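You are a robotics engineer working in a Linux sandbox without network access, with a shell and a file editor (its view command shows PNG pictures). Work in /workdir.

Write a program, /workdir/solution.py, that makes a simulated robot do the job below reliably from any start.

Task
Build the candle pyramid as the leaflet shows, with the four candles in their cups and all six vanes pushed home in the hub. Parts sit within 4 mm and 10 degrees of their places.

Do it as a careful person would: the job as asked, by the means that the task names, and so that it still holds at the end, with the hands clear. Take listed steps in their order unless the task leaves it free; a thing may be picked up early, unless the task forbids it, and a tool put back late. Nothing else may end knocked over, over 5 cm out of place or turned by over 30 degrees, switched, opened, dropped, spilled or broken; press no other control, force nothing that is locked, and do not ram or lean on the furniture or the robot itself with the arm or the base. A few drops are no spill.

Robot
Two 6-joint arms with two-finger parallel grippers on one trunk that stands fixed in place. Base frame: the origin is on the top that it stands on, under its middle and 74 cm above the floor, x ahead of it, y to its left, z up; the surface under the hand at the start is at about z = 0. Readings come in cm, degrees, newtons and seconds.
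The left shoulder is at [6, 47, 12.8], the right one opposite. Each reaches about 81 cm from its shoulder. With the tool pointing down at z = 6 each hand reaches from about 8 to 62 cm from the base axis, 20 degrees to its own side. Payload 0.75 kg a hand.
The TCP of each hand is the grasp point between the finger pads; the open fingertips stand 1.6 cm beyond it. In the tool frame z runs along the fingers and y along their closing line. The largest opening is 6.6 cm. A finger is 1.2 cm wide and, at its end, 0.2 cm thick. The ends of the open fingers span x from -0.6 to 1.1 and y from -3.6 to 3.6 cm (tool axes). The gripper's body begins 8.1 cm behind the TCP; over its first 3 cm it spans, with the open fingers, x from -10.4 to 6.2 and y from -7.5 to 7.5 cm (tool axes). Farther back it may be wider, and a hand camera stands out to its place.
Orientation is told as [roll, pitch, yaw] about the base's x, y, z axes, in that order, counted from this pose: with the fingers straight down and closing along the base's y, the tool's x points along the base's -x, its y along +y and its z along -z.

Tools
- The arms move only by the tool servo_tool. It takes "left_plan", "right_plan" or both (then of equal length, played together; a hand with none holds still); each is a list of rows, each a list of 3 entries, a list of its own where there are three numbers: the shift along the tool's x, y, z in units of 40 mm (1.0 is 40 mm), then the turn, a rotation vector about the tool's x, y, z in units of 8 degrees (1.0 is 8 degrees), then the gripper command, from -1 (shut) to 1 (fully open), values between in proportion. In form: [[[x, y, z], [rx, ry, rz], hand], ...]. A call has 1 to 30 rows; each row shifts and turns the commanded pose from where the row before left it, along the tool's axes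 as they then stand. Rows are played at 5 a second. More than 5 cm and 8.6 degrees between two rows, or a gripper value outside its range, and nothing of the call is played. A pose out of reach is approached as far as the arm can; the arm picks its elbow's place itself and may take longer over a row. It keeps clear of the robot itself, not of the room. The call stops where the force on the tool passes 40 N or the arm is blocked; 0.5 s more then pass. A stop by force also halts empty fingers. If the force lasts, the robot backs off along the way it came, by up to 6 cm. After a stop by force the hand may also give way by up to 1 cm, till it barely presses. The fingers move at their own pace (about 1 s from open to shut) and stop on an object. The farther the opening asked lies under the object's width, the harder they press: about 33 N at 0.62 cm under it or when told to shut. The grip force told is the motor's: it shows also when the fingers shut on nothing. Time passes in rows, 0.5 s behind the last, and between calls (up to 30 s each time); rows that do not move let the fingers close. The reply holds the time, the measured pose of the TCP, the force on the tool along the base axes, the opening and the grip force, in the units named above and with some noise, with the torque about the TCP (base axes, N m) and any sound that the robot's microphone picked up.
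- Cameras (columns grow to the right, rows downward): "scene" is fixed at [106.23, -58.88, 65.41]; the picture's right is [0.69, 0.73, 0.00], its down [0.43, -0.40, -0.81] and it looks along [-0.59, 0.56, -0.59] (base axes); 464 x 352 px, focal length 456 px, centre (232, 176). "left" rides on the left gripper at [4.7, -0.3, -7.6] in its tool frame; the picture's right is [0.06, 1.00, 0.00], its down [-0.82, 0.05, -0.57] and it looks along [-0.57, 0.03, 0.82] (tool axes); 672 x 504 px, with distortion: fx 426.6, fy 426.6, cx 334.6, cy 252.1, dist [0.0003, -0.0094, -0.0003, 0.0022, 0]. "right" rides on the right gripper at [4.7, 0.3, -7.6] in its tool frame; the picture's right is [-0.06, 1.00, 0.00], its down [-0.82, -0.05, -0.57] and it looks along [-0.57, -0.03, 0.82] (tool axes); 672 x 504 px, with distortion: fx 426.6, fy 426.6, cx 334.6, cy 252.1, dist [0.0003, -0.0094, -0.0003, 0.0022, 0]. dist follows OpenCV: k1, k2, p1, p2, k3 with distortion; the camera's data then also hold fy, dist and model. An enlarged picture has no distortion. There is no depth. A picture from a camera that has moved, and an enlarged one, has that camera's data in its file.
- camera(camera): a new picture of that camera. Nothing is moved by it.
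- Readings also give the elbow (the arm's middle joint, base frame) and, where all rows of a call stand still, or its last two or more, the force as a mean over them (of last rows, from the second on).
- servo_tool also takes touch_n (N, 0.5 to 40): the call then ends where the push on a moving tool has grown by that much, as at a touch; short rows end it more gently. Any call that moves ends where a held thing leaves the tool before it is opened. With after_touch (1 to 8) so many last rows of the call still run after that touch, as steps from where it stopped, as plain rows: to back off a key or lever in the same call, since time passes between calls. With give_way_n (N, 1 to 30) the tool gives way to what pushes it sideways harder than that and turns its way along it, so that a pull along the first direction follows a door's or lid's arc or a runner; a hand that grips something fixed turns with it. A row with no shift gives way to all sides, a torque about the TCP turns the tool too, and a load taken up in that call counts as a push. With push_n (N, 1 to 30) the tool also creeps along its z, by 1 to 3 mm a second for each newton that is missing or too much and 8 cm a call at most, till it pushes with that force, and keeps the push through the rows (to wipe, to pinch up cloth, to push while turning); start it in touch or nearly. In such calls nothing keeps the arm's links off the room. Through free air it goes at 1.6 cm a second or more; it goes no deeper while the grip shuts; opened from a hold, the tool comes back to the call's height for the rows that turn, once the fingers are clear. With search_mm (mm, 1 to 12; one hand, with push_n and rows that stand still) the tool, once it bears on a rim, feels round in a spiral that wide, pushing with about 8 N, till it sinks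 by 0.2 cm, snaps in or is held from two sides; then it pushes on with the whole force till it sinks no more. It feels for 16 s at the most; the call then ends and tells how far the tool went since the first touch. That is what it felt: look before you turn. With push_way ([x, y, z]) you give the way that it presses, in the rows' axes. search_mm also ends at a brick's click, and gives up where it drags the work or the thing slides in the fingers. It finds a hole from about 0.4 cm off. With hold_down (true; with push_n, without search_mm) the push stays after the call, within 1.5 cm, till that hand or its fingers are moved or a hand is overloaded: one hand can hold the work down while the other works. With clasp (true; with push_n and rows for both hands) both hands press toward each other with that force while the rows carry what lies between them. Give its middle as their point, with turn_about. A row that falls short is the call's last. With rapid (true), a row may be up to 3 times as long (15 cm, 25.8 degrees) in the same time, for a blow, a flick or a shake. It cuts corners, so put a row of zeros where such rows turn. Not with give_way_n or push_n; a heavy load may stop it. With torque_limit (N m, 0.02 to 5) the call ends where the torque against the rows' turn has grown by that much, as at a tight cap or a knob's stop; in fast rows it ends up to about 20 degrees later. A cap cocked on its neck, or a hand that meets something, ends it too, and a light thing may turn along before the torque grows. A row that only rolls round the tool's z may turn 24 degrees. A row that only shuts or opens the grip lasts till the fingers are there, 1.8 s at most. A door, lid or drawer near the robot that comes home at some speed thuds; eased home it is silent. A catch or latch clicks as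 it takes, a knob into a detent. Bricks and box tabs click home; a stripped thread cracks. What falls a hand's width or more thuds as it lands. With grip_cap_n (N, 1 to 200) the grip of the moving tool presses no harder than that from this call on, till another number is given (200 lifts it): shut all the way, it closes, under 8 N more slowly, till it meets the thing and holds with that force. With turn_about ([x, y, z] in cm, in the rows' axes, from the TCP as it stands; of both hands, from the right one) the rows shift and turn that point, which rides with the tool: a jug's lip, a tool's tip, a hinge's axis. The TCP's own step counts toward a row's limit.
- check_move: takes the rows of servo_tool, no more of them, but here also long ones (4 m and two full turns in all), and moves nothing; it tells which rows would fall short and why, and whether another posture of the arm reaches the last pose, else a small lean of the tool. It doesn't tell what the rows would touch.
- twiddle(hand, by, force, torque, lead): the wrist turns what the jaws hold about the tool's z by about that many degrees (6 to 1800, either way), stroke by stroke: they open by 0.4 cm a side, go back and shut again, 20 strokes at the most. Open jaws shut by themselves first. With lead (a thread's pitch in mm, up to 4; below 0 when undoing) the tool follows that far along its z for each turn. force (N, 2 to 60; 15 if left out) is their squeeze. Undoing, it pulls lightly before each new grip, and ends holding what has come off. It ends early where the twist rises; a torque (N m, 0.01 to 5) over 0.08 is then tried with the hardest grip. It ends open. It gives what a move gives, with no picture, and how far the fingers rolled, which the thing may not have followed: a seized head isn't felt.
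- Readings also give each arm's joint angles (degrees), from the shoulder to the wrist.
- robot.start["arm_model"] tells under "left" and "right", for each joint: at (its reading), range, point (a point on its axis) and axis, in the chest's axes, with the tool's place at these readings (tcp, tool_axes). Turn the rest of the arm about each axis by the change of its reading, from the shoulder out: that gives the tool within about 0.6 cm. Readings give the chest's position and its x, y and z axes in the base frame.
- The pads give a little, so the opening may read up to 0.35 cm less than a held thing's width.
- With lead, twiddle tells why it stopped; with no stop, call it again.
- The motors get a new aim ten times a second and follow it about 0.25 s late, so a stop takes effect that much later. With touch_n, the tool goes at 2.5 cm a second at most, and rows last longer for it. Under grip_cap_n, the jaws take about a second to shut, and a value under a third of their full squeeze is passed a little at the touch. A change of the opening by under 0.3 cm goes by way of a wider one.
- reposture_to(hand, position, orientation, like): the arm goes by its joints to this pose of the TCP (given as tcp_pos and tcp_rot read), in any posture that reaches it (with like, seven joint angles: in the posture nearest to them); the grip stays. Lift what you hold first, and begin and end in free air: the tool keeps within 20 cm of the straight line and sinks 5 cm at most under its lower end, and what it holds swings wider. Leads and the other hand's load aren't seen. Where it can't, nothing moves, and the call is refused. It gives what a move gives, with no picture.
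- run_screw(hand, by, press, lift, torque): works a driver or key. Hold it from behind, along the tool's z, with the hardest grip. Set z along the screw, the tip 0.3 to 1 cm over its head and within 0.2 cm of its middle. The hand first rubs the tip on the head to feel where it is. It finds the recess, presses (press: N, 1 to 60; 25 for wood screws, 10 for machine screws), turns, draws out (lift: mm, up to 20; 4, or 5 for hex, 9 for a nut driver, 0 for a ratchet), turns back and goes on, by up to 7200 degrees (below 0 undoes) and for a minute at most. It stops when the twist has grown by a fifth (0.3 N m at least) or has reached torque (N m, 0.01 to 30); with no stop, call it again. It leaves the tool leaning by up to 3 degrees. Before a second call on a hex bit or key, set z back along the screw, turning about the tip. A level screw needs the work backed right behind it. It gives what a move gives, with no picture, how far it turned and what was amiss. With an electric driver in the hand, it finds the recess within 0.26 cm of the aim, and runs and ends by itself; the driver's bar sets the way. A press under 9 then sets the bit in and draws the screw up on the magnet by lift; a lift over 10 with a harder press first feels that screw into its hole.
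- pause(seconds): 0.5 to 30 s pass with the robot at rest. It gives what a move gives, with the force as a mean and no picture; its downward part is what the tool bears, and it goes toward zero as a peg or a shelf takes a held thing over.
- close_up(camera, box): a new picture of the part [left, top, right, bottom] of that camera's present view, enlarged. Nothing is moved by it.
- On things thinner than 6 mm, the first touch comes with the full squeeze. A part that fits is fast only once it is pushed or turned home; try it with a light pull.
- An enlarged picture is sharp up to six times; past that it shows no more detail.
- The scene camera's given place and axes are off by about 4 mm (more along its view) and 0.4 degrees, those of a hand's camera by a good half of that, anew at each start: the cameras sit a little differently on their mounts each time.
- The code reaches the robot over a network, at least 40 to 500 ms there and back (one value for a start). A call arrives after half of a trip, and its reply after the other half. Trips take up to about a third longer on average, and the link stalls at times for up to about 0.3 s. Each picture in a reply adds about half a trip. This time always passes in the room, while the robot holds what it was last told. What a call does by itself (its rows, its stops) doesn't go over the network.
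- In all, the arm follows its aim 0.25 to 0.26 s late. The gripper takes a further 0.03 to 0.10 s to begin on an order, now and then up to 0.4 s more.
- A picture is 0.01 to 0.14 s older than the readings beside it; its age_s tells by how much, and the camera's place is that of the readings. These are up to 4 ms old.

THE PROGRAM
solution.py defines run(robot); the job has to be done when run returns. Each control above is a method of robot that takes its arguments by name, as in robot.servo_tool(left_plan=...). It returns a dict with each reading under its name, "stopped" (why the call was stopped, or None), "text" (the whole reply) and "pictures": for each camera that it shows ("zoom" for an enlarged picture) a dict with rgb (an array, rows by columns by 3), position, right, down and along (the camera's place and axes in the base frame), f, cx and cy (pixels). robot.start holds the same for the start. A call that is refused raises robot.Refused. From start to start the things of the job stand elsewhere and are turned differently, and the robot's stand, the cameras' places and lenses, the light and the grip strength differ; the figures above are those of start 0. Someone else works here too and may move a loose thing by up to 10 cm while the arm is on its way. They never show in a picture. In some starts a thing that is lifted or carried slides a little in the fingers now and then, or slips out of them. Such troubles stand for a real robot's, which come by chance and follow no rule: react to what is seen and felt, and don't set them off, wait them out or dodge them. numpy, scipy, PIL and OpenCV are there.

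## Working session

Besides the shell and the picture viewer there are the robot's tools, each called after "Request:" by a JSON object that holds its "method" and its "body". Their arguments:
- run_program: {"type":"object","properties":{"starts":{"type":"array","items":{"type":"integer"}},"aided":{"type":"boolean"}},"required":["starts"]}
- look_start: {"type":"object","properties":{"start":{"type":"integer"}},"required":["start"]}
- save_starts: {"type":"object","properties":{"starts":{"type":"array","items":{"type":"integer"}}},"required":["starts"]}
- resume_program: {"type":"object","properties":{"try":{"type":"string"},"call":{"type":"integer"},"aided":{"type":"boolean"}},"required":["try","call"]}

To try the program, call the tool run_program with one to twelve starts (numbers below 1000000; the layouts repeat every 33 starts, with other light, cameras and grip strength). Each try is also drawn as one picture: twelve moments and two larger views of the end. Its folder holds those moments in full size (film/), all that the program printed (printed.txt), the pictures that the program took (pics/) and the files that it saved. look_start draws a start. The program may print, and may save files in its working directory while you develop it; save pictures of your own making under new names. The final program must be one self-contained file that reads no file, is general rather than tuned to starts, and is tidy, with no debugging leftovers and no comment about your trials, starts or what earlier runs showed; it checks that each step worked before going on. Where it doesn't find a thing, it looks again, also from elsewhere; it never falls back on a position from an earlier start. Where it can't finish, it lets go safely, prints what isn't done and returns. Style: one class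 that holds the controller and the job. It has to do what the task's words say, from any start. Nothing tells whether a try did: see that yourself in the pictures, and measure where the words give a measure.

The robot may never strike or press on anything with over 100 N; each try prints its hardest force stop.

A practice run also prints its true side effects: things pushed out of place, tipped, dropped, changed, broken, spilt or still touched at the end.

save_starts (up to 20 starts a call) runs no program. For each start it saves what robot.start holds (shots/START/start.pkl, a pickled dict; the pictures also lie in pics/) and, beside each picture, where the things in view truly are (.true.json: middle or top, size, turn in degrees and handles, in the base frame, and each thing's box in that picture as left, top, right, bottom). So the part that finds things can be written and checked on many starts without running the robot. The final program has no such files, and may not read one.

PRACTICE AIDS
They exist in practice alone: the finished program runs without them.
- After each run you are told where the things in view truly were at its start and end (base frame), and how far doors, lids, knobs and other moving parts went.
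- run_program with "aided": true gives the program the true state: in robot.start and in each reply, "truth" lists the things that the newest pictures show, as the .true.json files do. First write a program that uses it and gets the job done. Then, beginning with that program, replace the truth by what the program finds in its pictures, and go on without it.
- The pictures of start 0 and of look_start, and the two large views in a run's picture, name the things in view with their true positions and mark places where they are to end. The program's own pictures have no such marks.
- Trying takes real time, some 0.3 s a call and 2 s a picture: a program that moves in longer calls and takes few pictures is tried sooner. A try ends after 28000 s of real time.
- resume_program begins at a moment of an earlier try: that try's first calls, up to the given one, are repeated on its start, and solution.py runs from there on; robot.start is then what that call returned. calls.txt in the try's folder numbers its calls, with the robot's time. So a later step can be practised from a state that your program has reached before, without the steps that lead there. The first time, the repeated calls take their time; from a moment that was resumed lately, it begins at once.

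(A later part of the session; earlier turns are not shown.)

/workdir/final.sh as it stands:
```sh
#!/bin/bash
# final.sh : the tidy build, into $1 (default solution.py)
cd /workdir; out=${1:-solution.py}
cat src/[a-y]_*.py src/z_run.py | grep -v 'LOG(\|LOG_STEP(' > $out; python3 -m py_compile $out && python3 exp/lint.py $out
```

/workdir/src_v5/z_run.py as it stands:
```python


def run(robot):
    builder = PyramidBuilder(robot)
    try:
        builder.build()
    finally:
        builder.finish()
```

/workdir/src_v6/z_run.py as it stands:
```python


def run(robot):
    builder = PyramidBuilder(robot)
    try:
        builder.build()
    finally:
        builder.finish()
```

```bash
cd /workdir; ./final.sh /tmp/final.py; sed -n 1,420p /tmp/final.py
```

```text
unused globals ['run']
unused methods Record []
unused methods Trouble []
unused methods PyramidBuilder []
unused fields []
2616 lines; long: []
"""Builds the candle pyramid of the leaflet with two soft arms and three cameras.

Lengths are in cm, angles in degrees unless a name says otherwise. A pose is a 4 x 4 matrix.
"""
import heapq
from functools import lru_cache
from itertools import chain, combinations, islice, product, takewhile
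from types import SimpleNamespace

import cv2
import numpy as np

cv2.setNumThreads(1)
norm = np.linalg.norm
EX, EY, EZ = np.eye(3)


class Record(SimpleNamespace):
    """Named values, told apart by identity."""
    __eq__, __ne__, __hash__ = object.__eq__, object.__ne__, object.__hash__


# ---------------------------------------------------------------- poses

def turn(axis, degrees):
    return cv2.Rodrigues(np.asarray(axis, float) * np.radians(degrees))[0]


def pose(rotation=None, place=(0, 0, 0)):
    T = np.eye(4)
    if rotation is not None:
        T[:3, :3] = rotation
    T[:3, 3] = place
    return T


def shift(x=0., y=0., z=0.):
    return pose(None, (x, y, z))


def spin(axis, degrees):
    return pose(turn(axis, degrees))


def inverse(T):
    return pose(T[:3, :3].T, -T[:3, :3].T @ T[:3, 3])


def carry(T, points):
    return np.asarray(points, float) @ T[:3, :3].T + T[:3, 3]


def rotation_vector(R):
    """In radians."""
    return cv2.Rodrigues(np.ascontiguousarray(R[:3, :3]))[0].ravel()


def nudge(twist):
    """The pose of a small shift (cm) and turn (radians)."""
    return pose(cv2.Rodrigues(np.asarray(twist[3:], float))[0], twist[:3])


def offset(A, B):
    """The nudge that leads from one pose to another."""
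    step = inverse(A) @ B
    return np.r_[step[:3, 3], rotation_vector(step)]


def unit(v):
    return v / np.maximum(norm(v, axis=-1, keepdims=True), 1e-12)


def cross(a, b):
    return a[..., [1, 2, 0]] * b[..., [2, 0, 1]] - a[..., [2, 0, 1]] * b[..., [1, 2, 0]]


def twists(T):
    """Maps a small shift and turn in T's own axes to a twist about the base's origin."""
    R = T[:3, :3]
    A = np.zeros((6, 6))
    A[:3, :3] = A[3:, 3:] = R
    A[:3, 3:] = cross(T[:3, 3], R.T).T
    return A


def spread(shifts, turns):
    """The covariance of shifts and turns with these standard deviations."""
    return np.diag(np.r_[np.broadcast_to(shifts, 3), np.radians(np.broadcast_to(turns, 3))] ** 2)


def angle_between(a, b):
    return float(np.degrees(np.arccos(np.clip(unit(a) @ unit(b), -1, 1))))


def tilt(a, b):
    """The least turn that brings one direction onto another."""
    return turn(unit(cross(a, b)), angle_between(a, b))


def heading(v):
    return float(np.degrees(np.arctan2(v[1], v[0])))


def wrap(degrees, period=360.):
    return (degrees + period / 2) % period - period / 2


def aim(azimuth, pitch):
    """Tool axes for fingers that point to this azimuth, this far below level, with the camera below them."""
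    return turn(EZ, azimuth) @ turn(EY, 90 + pitch)


# ---------------------------------------------------------------- solids

PALE, RED, BRASS, WAX, DARK, WHITE, GREEN, BLACK, BOARD = range(9)
UNSEEN = -1


def loft(rings, material, at=None, creases=True, caps=(True, True), turned=False):
    """A solid through a stack of counter-clockwise rings: its edges, faces, convex slices and bounding box."""
    rings, at = np.asarray(rings, float), np.eye(4) if at is None else at
    low, high = rings.min((0, 1)), rings.max((0, 1))
    half = (high - low) / 2
    box = inverse(at @ shift(*(low + half))), np.r_[0, 0, half[2], half[0]] if turned else np.r_[half, 0]
    rings = carry(at, rings)
    count, sides = rings.shape[:2]
    following = np.roll(rings, -1, 1)
    walls = cross(following[1:] - rings[:-1], rings[1:] - following[:-1])
    areas = norm(walls, axis=2) / 2
    walls = unit(walls)
    ups = unit(cross(rings, following).sum(1))
    around = np.concatenate([np.tile(-ups[:1, None], (1, sides, 1)), walls, np.tile(ups[-1:, None], (1, sides, 1))])
    used = slice(0 if caps[0] else 1, count if caps[1] else count - 1)
    edges = np.concatenate([
        np.stack([rings, following, around[:-1], around[1:]], 2)[used].reshape(-1, 4, 3),
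        np.stack([rings[:-1], rings[1:], np.roll(walls, 1, 1), walls], 2).transpose(1, 0, 2, 3).reshape(-1, 4, 3)])
    sharp = creases & ((edges[:, 2] * edges[:, 3]).sum(1) < 0.83)
    faces = [(np.stack([rings[:-1], following[:-1], following[1:], rings[1:]], 2).reshape(-1, 4, 3),
              walls.reshape(-1, 3), areas.ravel())]
    for end, sign in ((0, -1), (-1, 1)):
        if caps[end]:
            middle = np.tile(rings[end].mean(0), (sides, 1))
            faces.append((np.stack([rings[end], following[end], middle, middle], 1), np.tile(sign * ups[end], (sides, 1)),
                          norm(cross(rings[end] - middle, following[end] - middle), axis=1) / 2))
    slices = []
    for k in range(count - 1):
        if (rings[k + 1].mean(0) - rings[k].mean(0)) @ ups[k] > 0.02:
            pick = np.linspace(0, sides, 12, endpoint=False).astype(int)
            normals = np.concatenate([walls[k, pick], [-ups[k], ups[k + 1]]])
            through = np.concatenate([rings[k, pick], [rings[k, 0], rings[k + 1, 0]]])
            corners = rings[k:k + 2].reshape(-1, 3)
            slices.append((normals, (normals * through).sum(1), corners.mean(0),
                           norm(corners - corners.mean(0), axis=1).max()))
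    return Record(edges=edges, sharp=sharp, faces=[np.concatenate(f) for f in zip(*faces)], slices=slices,
                  material=material, corners=rings.reshape(-1, 3), boxes=[box])


def lathe(profile, material, at=None, sides=24, **options):
    """A turned solid; the profile's (radius, height) pairs run up its outside and down into a bore."""
    angles = np.arange(sides) * 2 * np.pi / sides
    rings = np.array([np.stack([r * np.cos(angles), r * np.sin(angles), np.full(sides, z)], 1) for r, z in profile])
    return loft(rings, material, at, turned=True, **options)


def rectangle(x0, x1, y0, y1, z):
    return [(x0, y0, z), (x1, y0, z), (x1, y1, z), (x0, y1, z)]


def block(xs, ys, zs, material, at=None, bevel=0.):
    if bevel:
        (x0, x1), (y0, y1), b = xs, ys, bevel
        rings = [[(x0 + b + i, y0 + i, z), (x1 - b - i, y0 + i, z), (x1 - i, y0 + b + i, z), (x1 - i, y1 - b - i, z),
                  (x1 - b - i, y1 - i, z), (x0 + b + i, y1 - i, z), (x0 + i, y1 - b - i, z), (x0 + i, y0 + b + i, z)]
                 for z, i in ((zs[0], b), (zs[0] + b, 0), (zs[1] - b, 0), (zs[1], b))]
    else:
        rings = [rectangle(*xs, *ys, z) for z in zs]
    return loft(rings, material, at, creases=not bevel)


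def rim(radius, height, at):
    """The rim of a round hole in a face."""
    profile, sides = [(radius + .05, height), (radius, height), (radius, height - .1)], 24
    solid = lathe(profile, UNSEEN, at, sides, caps=(False, False))
    solid.edges, solid.sharp = solid.edges[:sides], np.ones(sides, bool)
    return solid


def shape(solids, dots=260):
    """Joins solids into a model: edges to fit, coloured dots on its skin, slices that hide things."""
    quads, normals, areas = (np.concatenate([s.faces[k] for s in solids]) for k in range(3))
    materials = np.concatenate([np.full(len(s.faces[2]), s.material) for s in solids])
    share = areas * (materials != UNSEEN) * np.where(np.isin(materials, (RED, GREEN)), 3, 1)
    random = np.random.default_rng(0)
    pick = np.searchsorted(np.cumsum(share), (np.arange(dots) + .5) / dots * share.sum())
    a, b = random.uniform(.12, .88, (2, dots, 1))
    q = quads[pick]
    slices = [np.array(column) for column in zip(*[piece for s in solids for piece in s.slices])]
    corners = np.concatenate([s.corners for s in solids])
    middle = (corners.min(0) + corners.max(0)) / 2
    frames, sizes = (np.array(column) for column in zip(*[b for s in solids if s.material != UNSEEN for b in s.boxes]))
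    return Record(edges=np.concatenate([s.edges for s in solids]), sharp=np.concatenate([s.sharp for s in solids]),
                  dots=(q[:, 0] * (1 - a) + q[:, 1] * a) * (1 - b * b) + (q[:, 3] * (1 - a) + q[:, 2] * a) * b * b,
                  dot_normals=normals[pick], dot_material=materials[pick], corners=corners,
                  planes=slices[0], levels=slices[1], centres=slices[2], radii=slices[3],
                  box_frames=frames, box_sizes=sizes, middle=middle, radius=norm(corners - middle, axis=1).max())


def joined(placed):
    """One model to fit, made of (model, pose) pairs."""
    def both(points, normals):
        return [np.concatenate([carry(T, points(m)) for m, T in placed]),
                np.concatenate([normals(m) @ T[:3, :3].T for m, T in placed])]
    model = gather_slices(placed, everything=True)
    model.edges = np.concatenate(both(lambda m: m.edges[:, :2], lambda m: m.edges[:, 2:]), 1)
    model.dots, model.dot_normals = both(lambda m: m.dots, lambda m: m.dot_normals)
    for name in ('sharp', 'dot_material'):
        setattr(model, name, np.concatenate([getattr(m, name) for m, _ in placed]))
    model.corners = np.concatenate([carry(T, m.corners) for m, T in placed])
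    model.middle = model.corners.mean(0)
    model.radius = norm(model.corners - model.middle, axis=1).max()
    return model


def boxes(placed):
    """The rounded boxes that bound (model, pose) pairs."""
    frames = np.concatenate([m.box_frames @ inverse(T) for m, T in placed])
    sizes = np.concatenate([m.box_sizes for m, _ in placed])
    middles = -np.einsum('nji,nj->ni', frames[:, :3, :3], frames[:, :3, 3])
    halves = np.einsum('nji,nj->ni', np.abs(frames[:, :3, :3]), sizes[:, :3] + sizes[:, 3:] * (1, 1, 0))
    return Record(frames=frames, sizes=sizes, lows=middles - halves, highs=middles + halves)


def box_distances(frames, sizes, points):
    """How far each point is from each rounded box; below zero inside it."""
    local = np.abs(frames[:, :3, :3] @ points.T + frames[:, :3, 3:]) - sizes[:, :3, None]
    x, y, z = local[:, 0], local[:, 1], local[:, 2]
    flat = np.sqrt(np.maximum(x, 0) ** 2 + np.maximum(y, 0) ** 2) + np.minimum(np.maximum(x, y), 0) - sizes[:, 3:]
    return np.sqrt(np.maximum(flat, 0) ** 2 + np.maximum(z, 0) ** 2) + np.minimum(np.maximum(flat, z), 0)


def distances(bounds, points, far=5.):
    """How far each point is from the nearest box, up to far."""
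    low, high = points.min(0) - far, points.max(0) + far
    near = ((bounds.lows < high) & (bounds.highs > low)).all(1)
    return box_distances(bounds.frames[near], bounds.sizes[near], points).min(0, initial=far)


# ---------------------------------------------------------------- the arm's joints

UPPER_ARM, ELBOW_OFFSET, FOREARM, HAND_LENGTH = 30., 5.955, 30., 19.97
JOINT_LOW = np.array([-130, -70, 23, -140, 12, -168.])
JOINT_HIGH = np.array([130, 66, 150, 140, 120, 168.])
JOINT_COMFORT = np.array([10, 8, 25, 20, 22, 12.])
FRICTION = np.array([.13, .63, .42, .15, .17, .2])  # how far a moving joint trails its command
SAG = np.array([0, .5, .48, 0, .15, 0])
JOINT_AXES = (2, 1, 1, 2, 1, 2)
JOINT_OFFSETS = np.array([(0, 0, 0), (0, 0, 0), (ELBOW_OFFSET, 0, UPPER_ARM), (0, 0, FOREARM), (0, 0, 0), (0, 0, 0)])


def joint_frames(shoulder, q):
    """The frames after each of the six joints and the tool's, for one posture or a stack of them."""
    q = np.radians(q)
    frames, T = [], shift(*shoulder)
    for k, (axis, offset) in enumerate(zip(JOINT_AXES, JOINT_OFFSETS)):
        a, b = (axis + 1) % 3, (axis + 2) % 3
        step = np.tile(shift(*offset), q.shape[:-1] + (1, 1))
        step[..., a, a] = step[..., b, b] = np.cos(q[..., k])
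        step[..., b, a] = np.sin(q[..., k])
        step[..., a, b] = -step[..., b, a]
        T = T @ step
        frames.append(T)
    return frames + [T @ shift(z=HAND_LENGTH)]


def tool_pose(shoulder, q):
    return joint_frames(shoulder, q)[-1]


def joint_twists(frames):
    """The tool's twist for one radian of each joint, as columns."""
    axes = np.array([T[:3, axis] for T, axis in zip(frames, JOINT_AXES)])
    return np.concatenate([cross(np.array([T[:3, 3] for T in frames[:6]]), axes), axes], 1).T


def joint_angles(shoulder, T):
    """The joints for one tool pose or a stack of them, elbow up and wrist bent down; NaN out of reach."""
    x, y, z = np.moveaxis(T[..., :3, 3] - HAND_LENGTH * T[..., :3, 2] - shoulder, -1, 0)
    upper, reach = np.hypot(UPPER_ARM, ELBOW_OFFSET), np.sqrt(x * x + y * y + z * z)
    reach = np.where((reach > 12) & (reach < upper + FOREARM), reach, np.nan)
    lean = np.arctan2(ELBOW_OFFSET, UPPER_ARM)
    waist = np.arctan2(y, x)
    lift = np.arctan2(np.hypot(x, y), z) - lean - np.arccos((reach ** 2 + upper ** 2 - FOREARM ** 2) / (2 * upper * reach))
    elbow = lean + np.arccos((reach ** 2 - upper ** 2 - FOREARM ** 2) / (2 * upper * FOREARM))
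    c1, s1, c2, s2 = (f(angle)[..., None] for angle in (waist, lift + elbow) for f in (np.cos, np.sin))
    ahead, side = c1 * T[..., 0, :3] + s1 * T[..., 1, :3], c1 * T[..., 1, :3] - s1 * T[..., 0, :3]
    under, along = c2 * ahead - s2 * T[..., 2, :3], s2 * ahead + c2 * T[..., 2, :3]
    roll, twist = np.arctan2(side[..., 2], under[..., 2]), np.arctan2(along[..., 1], -along[..., 0])
    return np.degrees(np.stack([waist, lift, elbow, roll, np.arccos(np.clip(along[..., 2], -1, 1)), twist], -1))


def strain(q):
    """How awkward postures are: near full stretch, a straight wrist or a joint's end. Infinite beyond those."""
    room = np.minimum(q - JOINT_LOW, JOINT_HIGH - q)
    cost = (np.maximum(1 - room / JOINT_COMFORT, 0) ** 2).sum(-1) * 3 + (q[..., 3] / 90) ** 2 + (q[..., 5] / 250) ** 2
    return np.where((room > 0).all(-1), cost, np.inf)


def lag(q, way):
    """How far joints that have moved this way rest from their commands: below for weight, behind for friction."""
    lever = np.sin(np.radians(q[1] + 11)) * np.eye(6)[1]
    return SAG + .88 * lever - way * (FRICTION + .3 * lever)


def travel(change):
    """About how far the hand's parts go with a change of the joints."""
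    return norm(np.radians(change) * (60, 60, 45, 16, 22, 12))


def read_pose(reply, hand):
    roll, pitch, yaw = reply[hand + '_tcp_rot']
    return pose(turn(EZ, yaw) @ turn(EY, pitch) @ turn(EX, roll) @ np.diag([-1., 1, -1]), reply[hand + '_tcp_pos'])


def told_turn(T):
    """Roll, pitch and yaw as the readings tell them."""
    R = T[:3, :3] @ np.diag([-1., 1, -1])
    return [heading((R[2, 2], R[2, 1])), float(np.degrees(-np.arcsin(R[2, 0]))), heading(R[:, 0])]


def read_joints(reply, hand):
    """The six joint angles, the left arm's counted the same way round as the right arm's."""
    mirror = -1 if hand == 'left' else 1
    return np.array(reply[hand + '_joint angles'], float)[[0, 1, 3, 4, 5, 6]] * [mirror, 1, 1, mirror, 1, mirror]


# ---------------------------------------------------------------- the things of the job

BOARD_TOP, TABLE_EDGE, FOOT_TOP, FOOT_RADIUS = 1.4, 20., 1.6, 8.3
WORK_PLACE = np.array([(x, y, z) for x in (-26, 23) for y in (-50, 50) for z in (0, 8)])
POST_X, CUP_XY, POST_LENGTH, SHAFT_LENGTH, TENON = 6.2, 4.667, 13.7, 17., 1.3
HUB_HEIGHT, HUB_BORE = 16.2, 2.4
CUPS = [(x * CUP_XY, y * CUP_XY) for x in (-1, 1) for y in (-1, 1)]
HOLDERS = [(-11.15, y) for y in (-36.1, -31.3, -26.5, -21.7)]
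SOCKETS = [spin(EZ, 60 * k) @ shift(2.8, 0, 3.6) @ spin(EY, -8) @ spin(EX, 30) for k in range(6)]
WIDEST = 6.6
GRIP_FORCE = {'candle': 14}
FINGER = (-.11, .85, .02, .14, 1.72), (-2.3, 2, .67, 2.67, -4)  # its x and y from..to, at its tip's z and its root's
KNUCKLE = (-2.8, 2.8), (.75, 2.7), (-6.9, -4)
PALM = [((-2.7, 3.2), (-7.5, 7.5), (-9.8, -6.9)), ((-3.3, 1.9), (-2.2, 2.2), (-14.5, -9.8)),
        ((-2.8, 2.8), (-3, 3), (-23, -14.5)), ((3.2, 6.3), (-1.2, 1.2), (-9.2, -7.1)),
        ((-10.6, -5.6), (-2.2, 2.2), (-12.3, -7.7)), ((-7, -3.3), (-1.5, 1.5), (-14.5, -11.5))]


def tube(radius, heights, mouth, hole, material, at=None):
    """An upright tube with a chamfered mouth."""
    low, high = heights
    return lathe([(radius, low), (radius, high), (mouth, high), (hole, high + hole - mouth), (hole, low)],
                 material, at, caps=(True, False))


def foot_fittings():
    solids = [tube(.89, (0, 2.6), .56, .45, BRASS)]
    solids += [tube(1.1, (FOOT_TOP, 3), .63, .52, PALE, shift(x)) for x in (-POST_X, POST_X)]
    for x, y in CUPS:
        solids += [tube(1.05, (1.65, 3), .85, .75, BRASS, shift(x, y)), rim(1.5, 1.65, shift(x, y))]
    return solids


def foot_model():
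    return shape([lathe([(8.68, .2), (8.68, .5), (FOOT_RADIUS, FOOT_TOP)], DARK, sides=64)] + foot_fittings())


def turntable_model():
    tiers = [(1.02, 2), (.6, 2.73)], [(.8, 2.73), (.5, 3.44)], [(.61, 3.44), (.18, 4.8)]
    return shape([lathe([(4, 0), (4, 1)], PALE, sides=48), lathe([(4, 1), (4, 1.4)], WHITE, sides=48),
                  tube(.89, (1.4, 4.4), .65, .45, RED)]
                 + [lathe(tier, GREEN, shift(x)) for x in (-2.8, 2.8) for tier in tiers])


def post_model():
    half = [(.48, 3.06), (.78, 4.7), (.56, 6.21)]
    turned = half + [(.85, POST_LENGTH / 2)] + [(r, POST_LENGTH - z) for r, z in half[::-1]]
    solids = [lathe(turned, PALE, creases=False, caps=(False, False))]
    for end in (np.eye(4), shift(z=POST_LENGTH) @ spin(EX, 180)):
        solids += [lathe([(.4, 0), (.5, .1), (.5, TENON)], PALE, end, creases=False),
                   block((-.79, .79), (-.79, .79), (TENON, 3.06), RED, end, bevel=.07)]
    return shape(solids)


def yoke_model():
    holes = [rim(r, 1.2, face @ shift(x)) for x, r in ((-POST_X, .55), (0, .44), (POST_X, .55))
             for face in (np.eye(4), shift(z=1.2) @ spin(EX, 180))]
    return shape([block((-7.8, 7.8), (-1.2, 1.2), (0, 1.2), DARK)] + holes)


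def shaft_model():
    return shape([lathe([(.34, 0), (.4, .06), (.4, SHAFT_LENGTH - .06), (.34, SHAFT_LENGTH)], BRASS, creases=False)])


def candle_model():
    return shape([lathe([(.66, 0), (.69, .1), (.69, 5.53), (.46, 5.8)], WAX)])


def hub_model():
    solids = [lathe([(1.04, 0), (1.04, 2.5)], BRASS), lathe([(1.4, 2.5), (1.4, 3.7), (.75, 4)], PALE),
              lathe([(.78, 4), (.52, 4.35), (.8, 5.22), (.17, 6)], RED, creases=False)]
    for socket in SOCKETS:
        mouth = loft([rectangle(-.43 - k, .43 + k, -.63 - k, .63 + k, z) for k, z in ((.05, 0), (0, 0), (0, -.1))],
                     UNSEEN, socket @ spin(EY, 90), caps=(False, False))
        mouth.edges, mouth.sharp = mouth.edges[:4], np.ones(4, bool)
        solids += [block((-1.7, 0), (-.78, .78), (-.58, .58), PALE, socket), mouth]
    return shape(solids)


def vane_model():
    side = [(1.6, -.6), (4, -1.5), (7, -1.5), (7.48, -1.3), (7.68, -.82)]
    outline = side + [(x, -y) for x, y in side[::-1]]
    blade = loft([[(x, y, z) for x, y in outline] for z in (-.1, .1)], PALE)
    blade.boxes = [block((x, 7.68), (-y, y), (-.1, .1), PALE).boxes[0] for x, y in ((1.6, .8), (2.3, 1.1), (3, 1.5))]
    tenon, collar = block((-TENON, 0), (-.5, .5), (-.3, .3), PALE), block((0, 1.6), (-.7, .7), (-.7, .7), RED, bevel=.085)
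```

```bash
cd /workdir; sed -n 421,860p /tmp/final.py
```

```text
    return shape([tenon, collar, blade])


def board_model():
    """The board with its candle holders and the shaft's cradles; the origin is on the table under its middle."""
    solids = [block((-16.5, 16.5), (-41, 41), (0, BOARD_TOP), BOARD)]
    solids[0].slices = []  # it hides next to nothing, and so cannot hide a part that is guessed too low
    solids += [tube(1.17, (BOARD_TOP, 2.35), .82, .78, PALE, shift(*at)) for at in HOLDERS]
    solids += [block((-5.45, -2.85), (y - .5, y + .5), (BOARD_TOP, 2.6), PALE) for y in (-33.3, -20.9)]
    return shape(solids)


def stand_model():
    """The leaflet's stand; the origin is under the middle of its lower edge."""
    return shape([block((-.3, 0), (-20.95, 20.95), (0, 29.8), WHITE, shift(z=1.1) @ spin(EY, -30))])


def finger_solids(gap):
    return [loft([rectangle(x0, x1, *sorted((side * (y0 + gap / 2), side * (y1 + gap / 2))), z)
                  for x0, x1, y0, y1, z in FINGER[::-1]], BLACK, creases=False, caps=(False, True)) for side in (-1, 1)]


@lru_cache(8)
def fingers_model(gap):
    return shape(finger_solids(gap), dots=100)


@lru_cache(32)
def gripper_model(gap):
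    """Fingers, knuckles and palm, with the cameras on both sides of it."""
    knuckles = [(KNUCKLE[0], sorted(side * np.add(KNUCKLE[1], gap / 2)), KNUCKLE[2]) for side in (-1, 1)]
    return shape(finger_solids(gap) + [block(*box, BLACK) for box in knuckles + PALM], dots=1)


FITTINGS_MODEL = shape(foot_fittings(), dots=1)
TABLE_MODEL = shape([block((-90, TABLE_EDGE + 3), (-90, 90), (-10, 0), PALE)], dots=1)  # in the board's axes
UPPER_ARM_MODEL = shape([block((-3, 3), (-4.5, 4.5), (-4, UPPER_ARM + 3), BLACK)], dots=1)
FOREARM_MODEL = shape([block((-3.2, 3.2), (-3.2, 3.2), (-FOREARM - 3, 2), BLACK)], dots=1)
UPPER_ARM_POINTS = np.array([*product([0], [0], range(15, 28, 3)), *product((0, ELBOW_OFFSET), (-2, 2), [UPPER_ARM])])
FOREARM_POINTS, LINK_RADIUS = np.linspace(-FOREARM, 0, 11)[:, None] * EZ, 4.8


def skin(corners, spacing):
    """Points all over the hull of eight corners, which are given as a 2 x 2 x 2 x 3 array."""
    counts = [int(norm(np.diff(corners, axis=axis), axis=-1).max() / spacing) + 2 for axis in range(3)]
    weights = [np.linspace((1, 0), (0, 1), count) for count in counts]
    points = np.einsum('ai,bj,ck,ijkx->abcx', *weights, corners)
    outer = np.ones(counts, bool)
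    outer[1:-1, 1:-1, 1:-1] = False
    return points[outer]


def box_skin(xs, ys, zs, spacing):
    return skin(np.stack(np.meshgrid(xs, ys, zs, indexing='ij'), -1), spacing)


def finger_skin(near, far, spacing):
    """Points on the finger at positive y, between two distances from its tip."""
    tip, root = np.array(FINGER)
    sections = [tip + (root - tip) * distance / (tip[4] - root[4]) for distance in (near, far)]
    return skin(np.array([[[(s[i], s[2 + j], s[4]) for s in sections] for j in (0, 1)] for i in (0, 1)]), spacing)


# Points that stand for the gripper when it is checked against other things, and the room that each of them wants.
FINGER_POINTS = np.concatenate([finger_skin(0, 2.2, .6), finger_skin(2.9, 5.7, 1.2), box_skin(*KNUCKLE, 1.9)])
PALM_POINTS = np.concatenate([box_skin(*box, 2.3) for box in PALM])
HAND_ROOM = np.r_[np.tile(np.interp(FINGER_POINTS[:, 2], (-4, 0), (.25, .06)), 2), np.full(len(PALM_POINTS), .4)]


def inner_balls(xs, ys, zs):
    """A few balls (middle, radius) inside a box, grown by the room that the palm wants."""
    radius = min(high - low for low, high in (xs, ys, zs)) / 2
    steps = [np.linspace(low + radius, high - radius, int((high - low) / radius / 2 + .7)) for low, high in (xs, ys, zs)]
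    return np.stack(np.meshgrid(*steps, radius + .35), -1).reshape(-1, 4)


HAND_BALLS = np.concatenate([inner_balls(*box) for box in PALM] + [[(x, 0, 1.72, -.05) for x in FINGER[0][:2]]])


def outline_points(model):
    return np.concatenate([model.corners[::len(model.corners) // 60 + 1], model.dots[::3]])


def hand_points(gap):
    finger = FINGER_POINTS + (0, gap / 2, 0)
    return np.concatenate([finger, finger * (1, -1, 1), PALM_POINTS])


def kind(name, count, model, marks, rests, period):
    """A kind of part: how to spot it (marks: a material, its place and its size), how it usually lies, and what turn
    about the vertical brings it onto itself then."""
    marks = [Record(material=material, place=np.array(place, float), size=size) for material, place, size in marks]
    return Record(name=name, count=count, model=model, marks=marks, rests=rests, period=period)


UPRIGHT, LYING = np.eye(3), turn(EY, 90)
FOOT = kind('foot', 1, foot_model(), [(DARK, (0, 0, 1.6), 13)], [UPRIGHT], 180)
TURNTABLE = kind('turntable', 1, turntable_model(), [(RED, (0, 0, 3.2), 1.9), (WHITE, (0, 0, 1), 5)], [UPRIGHT], 180)
POST = kind('post', 2, post_model(), [(RED, (0, 0, 2.2), 1.8)], [LYING], 360)
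YOKE = kind('yoke', 1, yoke_model(), [(DARK, (0, 0, .6), 2.4)], [turn(EX, a) for a in (0, 30, -30, 90)], 180)
SHAFT = kind('shaft', 1, shaft_model(), [(BRASS, (0, 0, SHAFT_LENGTH / 2), 1.2)], [LYING], 180)
CANDLE = kind('candle', 4, candle_model(), [(WAX, (0, 0, 3.4), 2.2)], [UPRIGHT], 1)
HUB = kind('hub', 1, hub_model(), [(RED, (0, 0, 5), 1.5), (BRASS, (0, 0, 1.2), 2)], [UPRIGHT], 60)
VANE = kind('vane', 6, vane_model(), [(RED, (.8, 0, 0), 1.6)], [UPRIGHT], 360)
KINDS = FOOT, TURNTABLE, POST, YOKE, SHAFT, CANDLE, HUB, VANE

# Where the board holds parts ready, in its axes.
STORES = {'post': [shift(x, -24.75, BOARD_TOP + .8) @ spin(EX, 90) for x in (1.85, 6.85)],
          'shaft': [shift(-4.15, -18.6, 2.6) @ spin(EX, 90)],
          'candle': [shift(x, y, BOARD_TOP) for x, y in HOLDERS]}


def can_lie(model, R):
    """Whether a thing that is turned so is near enough to lying flat or standing upright."""
    offsets = model.middle - model.corners
    stands = abs(R[2, 2]) > .97 and model.radius < 9 * np.ptp(offsets[:, 0]) / 4
    return stands or (offsets @ R[2, :3]).max() < 1.6 * offsets.max(0).min() + 1.7


def stable_turns(model):
    """The ways in which a thing may come to rest on level ground: its middle lies lower than if it were tipped."""
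    z, angles = np.linspace(-.9995, .9995, 2000), np.arange(2000) * np.pi * (3 - np.sqrt(5))
    ups = np.c_[np.sqrt(1 - z * z) * np.cos(angles), np.sqrt(1 - z * z) * np.sin(angles), z]
    heights = ((model.middle - model.corners) @ ups.T).max(0)
    return [tilt(up, EZ) for up, height in zip(ups, heights) if height <= heights[ups @ up > .95].min()]


def resting_poses(model, point, eye, ray, R, ground_under):
    """Poses (board's axes) at which a thing that is turned by R lies on the ground, with a point of it on a ray."""
    poses, point, lowest = [], R @ point, model.corners[(model.corners @ R[2]).argmin()]
    for level in (BOARD_TOP, 0, BOARD_TOP + FOOT_TOP):
        T = pose(R, eye + ray * (level + point[2] - lowest @ R[2] - eye[2]) / ray[2] - point)
        middle = carry(T, model.middle)
        feet = [middle + (1.2, 1.2, 0), middle - (1.2, 1.2, 0)] + [carry(T, lowest)] * int(abs(R[2]).max() < .99)
        if middle[0] < TABLE_EDGE + 3 and level in ground_under(np.array(feet)):
            poses.append(T)
    return poses


def at_height(T, eye, height):
    """A pose moved along the line of sight to a height."""
    return pose(T[:3, :3], eye + (T[:3, 3] - eye) * (height - eye[2]) / (T[2, 3] - eye[2]))


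def grounded(model, T, eye, ground_under):
    """The place along the line of sight at which a thing with this pose (board's axes) rests on what is under it."""
    points, ray = carry(T, np.concatenate([model.corners[::3], model.dots])), unit(T[:3, 3] - eye)
    moves = np.arange(-3, 3, .1)[:, None] * ray
    sunk = (ground_under(points + moves[:, None]) - points[:, 2] - moves[:, 2:] > .1).mean(1) > .01
    return T[:3, 3] + moves[np.argmax(sunk) - 1 if sunk.any() and not sunk[0] else len(moves) // 2]


def lying(model, R):
    """The pose of a thing that is turned by R and rests on the board's middle."""
    return pose(R, (0, 0, BOARD_TOP + ((model.middle - model.corners) @ R[2]).max()) - R @ model.middle)


def grip_rows(middle, width, face=np.eye(3), cost=0., angles=range(0, 360, 10), flips=(0, 180), depths=(1.5, 1., .52)):
    """Grips that shut along face's y and reach past middle by a depth, as rows for grip_table."""
    return [(pose(face, middle) @ spin(EY, angle) @ spin(EZ, flip) @ shift(.09 * depth - .37, 0, depth - 1.72),
             (*middle, 1), width, width + 2 * room, cost + dear + tight, False)
            for angle in angles for flip in flips for depth, dear in zip(depths, (0, .15, .5))
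            for room, tight in ((.55, 0), (.25, .7))]


def grip_table(seating, others=()):
    """Grips that are firm enough to seat a part, and others that only serve to move it. Each has the tool's pose and
    the gripped point in the part's axes, the width there, the opening before, a cost, and whether it hooks into a hole."""
    columns = map(np.array, zip(*chain(*seating, *others)))
    grips = Record(**dict(zip(('poses', 'middles', 'widths', 'gaps', 'costs', 'hooks'), columns)), least=1)
    grips.seats = np.arange(len(grips.poses)) < sum(map(len, seating))
    return grips


def hand_for(station, k, grips, grip):
    """The hand's pose for a grip of a part at a station's k-th pose, or for many such pairs."""
    hands = station.skewed[k] @ grips.poses[grip]
    hands[..., 3:] += (station.poses[k] - station.skewed[k]) @ grips.middles[grip, :, None]
    return hands


def opening_for(station, k, grips, grip):
    skew = np.radians(abs(station.skews[k]))
    finger = .3 if grips.hooks[grip] else 1.8
    return grips.gaps[grip] + grips.widths[grip] * (1 / np.cos(skew) - 1) + finger * np.tan(skew)


def round_grips(height, width, cost=0.):
    return [grip_rows((0, 0, height), width, turn(EZ, angle), cost) for angle in range(0, 180, 10)]


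def spins(step):
    return np.array([spin(EZ, angle) for angle in range(0, 360, step)])


def end_for_end(length, turns):
    return np.concatenate([turns, turns @ shift(z=length) @ spin(EX, 180)])


def yoke_grips():
    """Across its width or its thickness; or between an end and the hole there, with a finger's corner in the hole."""
    def rows(x, face, width, flips):
        return grip_rows((x, 0, .6), width, turn(EX, face), abs(x) / 4, range(180, 270, 5), flips, (.6, .12, -.25))

    def hook(side, pitch):
        corner = 7.3, side * np.interp(pitch, (25, 50), (.3, 0)), np.interp(pitch, (25, 50), (.68, .58))
        tool = pose(aim(90 * side, pitch), corner) @ shift(-.85, 0, -1.72)
        return tool, (POST_X, 0, 1.2, 1), 1.05, 1.9, 3.5 + max(40 - pitch, pitch - 50, 0) / 8, True

    return grip_table([rows(x, 0, 2.4, (0, 180)) for x in (-2, 0, 2)],
                      [rows(x, face, width, (180,)) for x in (0, 3, 5, 6.5) for face, width in ((0, 2.4), (90, 1.2))]
                      + [[hook(side, pitch) for side in (-1, 1) for pitch in range(24, 66, 2)]])


def vane_grips():
    """On the collar: short of the hub's mouth and, where the fingers lie low over the blade, short of its neck."""
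    def rows(slope, face=0):
        tip = np.interp(slope, (40, 90, 140), (.52, .85, .7)), 0, np.interp(abs(slope - 90), (0, 30, 50), (-.45, -.2, 0))
        return grip_rows(turn(EX, face) @ tip, 1.4, turn(EX, face), max(55 - slope, 0) / 30, [270 - slope], depths=(0,))
    return grip_table([rows(slope) for slope in range(35, 101, 5)],
                      [rows(slope) for slope in range(105, 141, 5)] + [rows(slope, 90) for slope in range(40, 141, 10)])


FINE = range(0, 360, 5)
FOOT.grips = grip_table([grip_rows((POST_X, 0, 2.7), 2.2, turn(EZ, angle), 0, range(180, 240, 5), (180,), (.5, .2))
                         for angle in range(0, 360, 10)])
TURNTABLE.grips = grip_table(round_grips(3.4, 1.78))
POST.grips = grip_table([grip_rows((0, 0, POST_LENGTH - 2.2), 1.58, angles=FINE)])
YOKE.grips = yoke_grips()
SHAFT.grips = grip_table([grip_rows((0, 0, SHAFT_LENGTH - 1.1), .8, cost=cost, angles=FINE, depths=depths)
                          for cost, depths in ((0, (1.5, 1., .52)), (2, (.25, .05, -.12)))])
CANDLE.grips = grip_table([grip_rows((0, 0, z), 1.38, cost=cost, angles=range(180, 280, 5), depths=depths)
                           for z, cost, depths in ((4.4, 0, (1.5, .8)), (5.1, .3, (1.5, .8)), (4.4, 3, (.3, .1)))],
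                          [grip_rows((0, 0, 3), 1.38, cost=3, angles=range(240, 330, 10), flips=(180,), depths=(.3, .1))])
HUB.grips = grip_table(round_grips(5.15, 1.55) + round_grips(1.2, 2.08, .3))
VANE.grips = vane_grips()

# The turns that bring a part onto itself, which spare the tables above their copies.
TURNTABLE.alike = HUB.alike = np.eye(4)[None]
FOOT.alike, VANE.alike = spins(180), np.array([np.eye(4), spin(EX, 180)])
POST.alike, SHAFT.alike = end_for_end(POST_LENGTH, spins(90)), end_for_end(SHAFT_LENGTH, spins(10))
YOKE.alike, CANDLE.alike = end_for_end(1.2, spins(180)), spins(6)


# ---------------------------------------------------------------- pictures

def project(view, points):
    """Pixels and depths of points given in the camera's axes."""
    depth = np.maximum(points[..., 2], .5)
    x, y = points[..., 0] / depth, points[..., 1] / depth
    if view.dist is not None:
        k1, k2, p1, p2, k3 = view.dist
        r2 = np.minimum(x * x + y * y, 1.5)
        radial = 1 + r2 * (k1 + r2 * (k2 + r2 * k3))
        x, y = (x * radial + 2 * p1 * x * y + p2 * (r2 + 2 * x * x), y * radial + p1 * (r2 + 2 * y * y) + 2 * p2 * x * y)
    return np.stack([view.cx + view.f * x, view.cy + view.fy * y], -1)


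def picture_pose(picture):
    u, _, vt = np.linalg.svd(np.array([picture['right'], picture['down'], picture['along']], float).T)
    return pose(u @ vt, picture['position'])


def make_view(picture):
    """A picture with its lens, brightened if it is underexposed."""
    rgb = np.ascontiguousarray(picture['rgb'][..., :3])
    gain = float(np.clip(185 / (np.percentile(rgb[::4, ::4].max(2), 96) + 1), 1, 8))
    rgb = cv2.convertScaleAbs(rgb, alpha=gain)
    return Record(rgb=rgb, size=np.array(rgb.shape[1::-1]), f=picture['f'], fy=picture.get('fy', picture['f']),
                  cx=picture['cx'] - .5, cy=picture['cy'] - .5, dist=picture.get('dist'), cast=(0., 0.))


def sight_lines(view, pixels):
    return unit(np.c_[(pixels - (view.cx, view.cy)) / (view.f, view.fy), np.ones(len(pixels))])


def inside(view, pixels, margin=0.):
    return ((pixels >= margin) & (pixels <= view.size - 1 - margin)).all(-1)


def gather_slices(placed, everything=False):
    """The convex slices of (model, pose) pairs in a camera's axes, but for those that the camera is in."""
    planes = [m.planes @ T[:3, :3].T for m, T in placed]
    levels = np.concatenate([m.levels + p @ T[:3, 3] for (m, T), p in zip(placed, planes)])
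    keep = (levels < 0).any(1) | everything
    return Record(planes=np.concatenate(planes)[keep], levels=levels[keep],
                  centres=np.concatenate([carry(T, m.centres) for m, T in placed])[keep],
                  radii=np.concatenate([m.radii for m, _ in placed])[keep])


def hidden(points, slices):
    """Which points a camera at the origin cannot see for the slices."""
    reach = norm(points, axis=1)
    rays = points / reach[:, None]
    along = rays @ slices.centres.T
    near = ((slices.centres ** 2).sum(1) - along ** 2 < slices.radii ** 2) & (along - slices.radii < reach[:, None])
    ray, piece = np.nonzero(near)
    rate = (slices.planes[piece] @ rays[ray, :, None])[..., 0]
    meet = (slices.levels[piece] - .012) / np.where(np.abs(rate) < 1e-9, 1e-9, rate)
    enter = np.where(rate < 0, meet, 0).max(1, initial=0)
    leave = np.minimum(np.where(rate >= 0, meet, np.inf).min(1, initial=np.inf), reach[ray] - .03)
    out = np.zeros(len(points), bool)
    out[ray[enter < leave]] = True
    return out


def edge_points(view, model, T, slices, most=220, spacing=3.):
    """Evenly spread points on the visible edges of a model whose pose in the camera's axes is T."""
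    eye = inverse(T)[:3, 3]
    edges = model.edges
    sight = unit(eye - edges[:, 0])
    facing = (edges[:, 2:] * sight[:, None]).sum(2)
    outline = (facing[:, 0] > 0) != (facing[:, 1] > 0)
    index = np.nonzero(outline | (model.sharp & (facing.min(1) > .12)))[0]
    ends = carry(T, edges[index, :2])
    pixels = project(view, ends)
    seen = (ends[..., 2].min(1) > 1) & (pixels.max(1) > 0).all(1) & (pixels.min(1) < view.size).all(1)
    length = np.minimum(norm(pixels[:, 1] - pixels[:, 0], axis=1), view.size[0]) * seen
    total = np.cumsum(length)
    count = int(min(most, total[-1] / spacing)) if len(total) else 0
    if count < 1:
        return None
    marks = (np.arange(count) + .5) / count * total[-1]
    k = np.searchsorted(total, marks)
    part = ((total[k] - marks) / length[k])[:, None]
    points = ends[k, 0] * part + ends[k, 1] * (1 - part)
    keep = inside(view, project(view, points), 2)
    possible = keep.sum()
    if slices is not None:
        keep[keep] = ~hidden(points[keep], slices)
    if not keep.any():
        return None
    k, points = k[keep], points[keep]
    way = unit(pixels[k, 1] - pixels[k, 0])
    normals = np.stack([way[:, 1], -way[:, 0]], 1)
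    edge = index[k]
    outward = project(view, points + .02 * (edges[edge, 2] + edges[edge, 3]) @ T[:3, :3].T) - project(view, points)
    normals *= np.where((outward * normals).sum(1) < 0, -1, 1)[:, None]
    return Record(local=carry(inverse(T), points), normals=normals, step=total[-1] / count,
                  share=len(k) / max(possible, 1))


def pixel_rates(view, points):
    """How pixels move with a small shift and turn of their points, all in the camera's axes: n x 2 x 6."""
    x, y, z = points.T
    zero, x, y = np.zeros_like(z), x / z, y / z
    return view.f * np.stack([np.stack([1 / z, zero, -x / z, -x * y, 1 + x * x, -y], 1),
                              np.stack([zero, 1 / z, -y / z, -1 - y * y, x * y, x], 1)], 1)


def edge_profiles(view, pixels, normals, reach):
    """Colour contrast across each edge point, at every half pixel up to reach on both sides."""
    offsets = np.arange(-2 * reach - 2, 2 * reach + 3) / 2
    along = np.stack([-normals[:, 1], normals[:, 0]], 1)
    spots = (pixels[:, None, None] + offsets[None, None, :, None] * normals[:, None, None]
             + np.array([-1.2, 0, 1.2])[None, :, None, None] * along[:, None, None]).astype(np.float32)
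    colours = cv2.remap(view.tone, spots.reshape(-1, len(offsets), 2), None, cv2.INTER_LINEAR,
                        borderMode=cv2.BORDER_REPLICATE).reshape(len(pixels), 3, len(offsets), 3).mean(1)
    return offsets[1:-1], norm(colours[:, 2:] - colours[:, :-2], axis=2)


def edge_peaks(offsets, contrast):
    """Places and strengths of the contrast's peaks; strength 0 where there is none."""
    before, here, after = contrast[:, :-2], contrast[:, 1:-1], contrast[:, 2:]
    peak = (here > before) & (here >= after)
    places = offsets[1:-1] + .25 * (after - before) / np.where(peak, 2 * here - before - after, np.inf)
    return places, here * peak


def tone_of(rgb):
    """The picture in channels in which a change of hue counts for more than a shadow."""
    root = np.sqrt(cv2.GaussianBlur(rgb, (0, 0), .6).astype(np.float32) + 8)
    return cv2.transform(root, np.array([[.33, .33, .33], [1, -1, 0], [.4, .4, -.8]], np.float32))


def tints(rgb):
    """How much redder than green, and how much greener than blue, as logarithms."""
    logs = np.log(rgb.astype(np.float32) + 6)
    return logs[..., 0] - logs[..., 1], logs[..., 1] - logs[..., 2]


# For each material the soft limits of its hue, its saturation (the board's is 0.55) and its brightness.
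ANY = -999, -998, 998, 999
COLOURS = {PALE: ((-25, 0, 32, 42), (.03, .1, .4, .62), (30, 70, 998, 999)),
           RED: ((54, 68, 105, 125), (.25, .5, 998, 999), (12, 30, 998, 999)),
           BRASS: ((-10, 5, 30, 42), (.62, .9, 998, 999), ANY),
           WAX: ((-8, 3, 26, 34), (.75, 1.05, 998, 999), (30, 60, 998, 999)),
           DARK: ((33, 41, 64, 115), (.12, .27, .95, 1.25), (20, 45, 998, 999)),
           WHITE: (ANY, (-2, -1, .13, .26), (80, 140, 998, 999)),
           GREEN: ((-110, -80, -22, -8), (.2, .45, 998, 999), (10, 25, 998, 999)),
           BLACK: (ANY, ANY, (-2, -1, 55, 95)),
           BOARD: ((12, 21, 32, 40), (.33, .48, .8, 1.05), (30, 70, 998, 999))}
COLOUR_TABLES = [np.array([np.interp(steps, COLOURS[m][k], (0, 1, 1, 0)) for m in sorted(COLOURS)], np.float32).T
                 for k, steps in enumerate((np.arange(-180, 181), np.arange(361) / 100, np.arange(256)))]
BOARD_TINTS = np.array([.25, .5])
TELLING = np.array([.35, 1, .5, 1, 1, .7, 1, 1, 1])


def material_chances(view, materials=slice(None)):
    rgb = cv2.GaussianBlur(view.rgb, (0, 0), .7)
    red, yellow = tints(rgb)
    red, yellow = red - view.cast[0], yellow - view.cast[1]
    steps = np.degrees(np.arctan2(red, yellow)) + 180, np.minimum(np.hypot(red, yellow) * 100, 360), rgb.max(2)
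    hue, saturation, brightness = (t[:, materials][s.astype(np.int32)] for t, s in zip(COLOUR_TABLES, steps))
    return hue * saturation * brightness


def window(view, pixels, margin, scale=1.):
    """The part of a view round these pixels, made ready for fitting; None if next to nothing is left."""
    low = np.clip(pixels.min(0) - margin, 0, view.size).astype(int)
    high = np.clip(pixels.max(0) + margin, 0, view.size).astype(int)
    size = ((high - low) * scale).astype(int)
    if size.min() < 20:
        return None
    rgb = cv2.resize(view.rgb[low[1]:high[1], low[0]:high[0]], tuple(size), interpolation=cv2.INTER_AREA)
    kx, ky = size / (high - low)
    return Record(rgb=rgb, size=size, f=view.f * kx, fy=view.fy * ky, cx=(view.cx + .5 - low[0]) * kx - .5,
                  cy=(view.cy + .5 - low[1]) * ky - .5, dist=view.dist, cast=view.cast, tone=tone_of(rgb), maps={})


def enlarged(view, zoom):
    return Record(rgb=cv2.resize(view.rgb, None, fx=zoom, fy=zoom), size=view.size * zoom, f=view.f * zoom,
                  fy=view.fy * zoom, cx=(view.cx + .5) * zoom - .5, cy=(view.cy + .5) * zoom - .5, dist=None,
                  cast=view.cast)


def paste(view, tile):
    """Copies a sharper view of the same camera into a view, at that view's exposure."""
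    k = view.f / tile.f
    move = np.array([[k, 0, view.cx - k * tile.cx], [0, k, view.cy - k * tile.cy]])
    rgb = cv2.warpAffine(tile.rgb, move, tuple(view.size), borderMode=cv2.BORDER_REPLICATE)
    corners = np.array([move @ (-.5, -.5, 1), move @ (*(tile.size - .5), 1)])
    (left, top), (right, bottom) = np.maximum(np.round(corners + .5), 0).astype(int)
    old, new = view.rgb[top:bottom, left:right], rgb[top:bottom, left:right]
    light = [cv2.blur(part.astype(np.float32) + 10, (61, 61)) for part in (old, new)]
    old[:] = np.clip(new * light[0] / light[1], 0, 255)


# ---------------------------------------------------------------- fitting models to a picture
```

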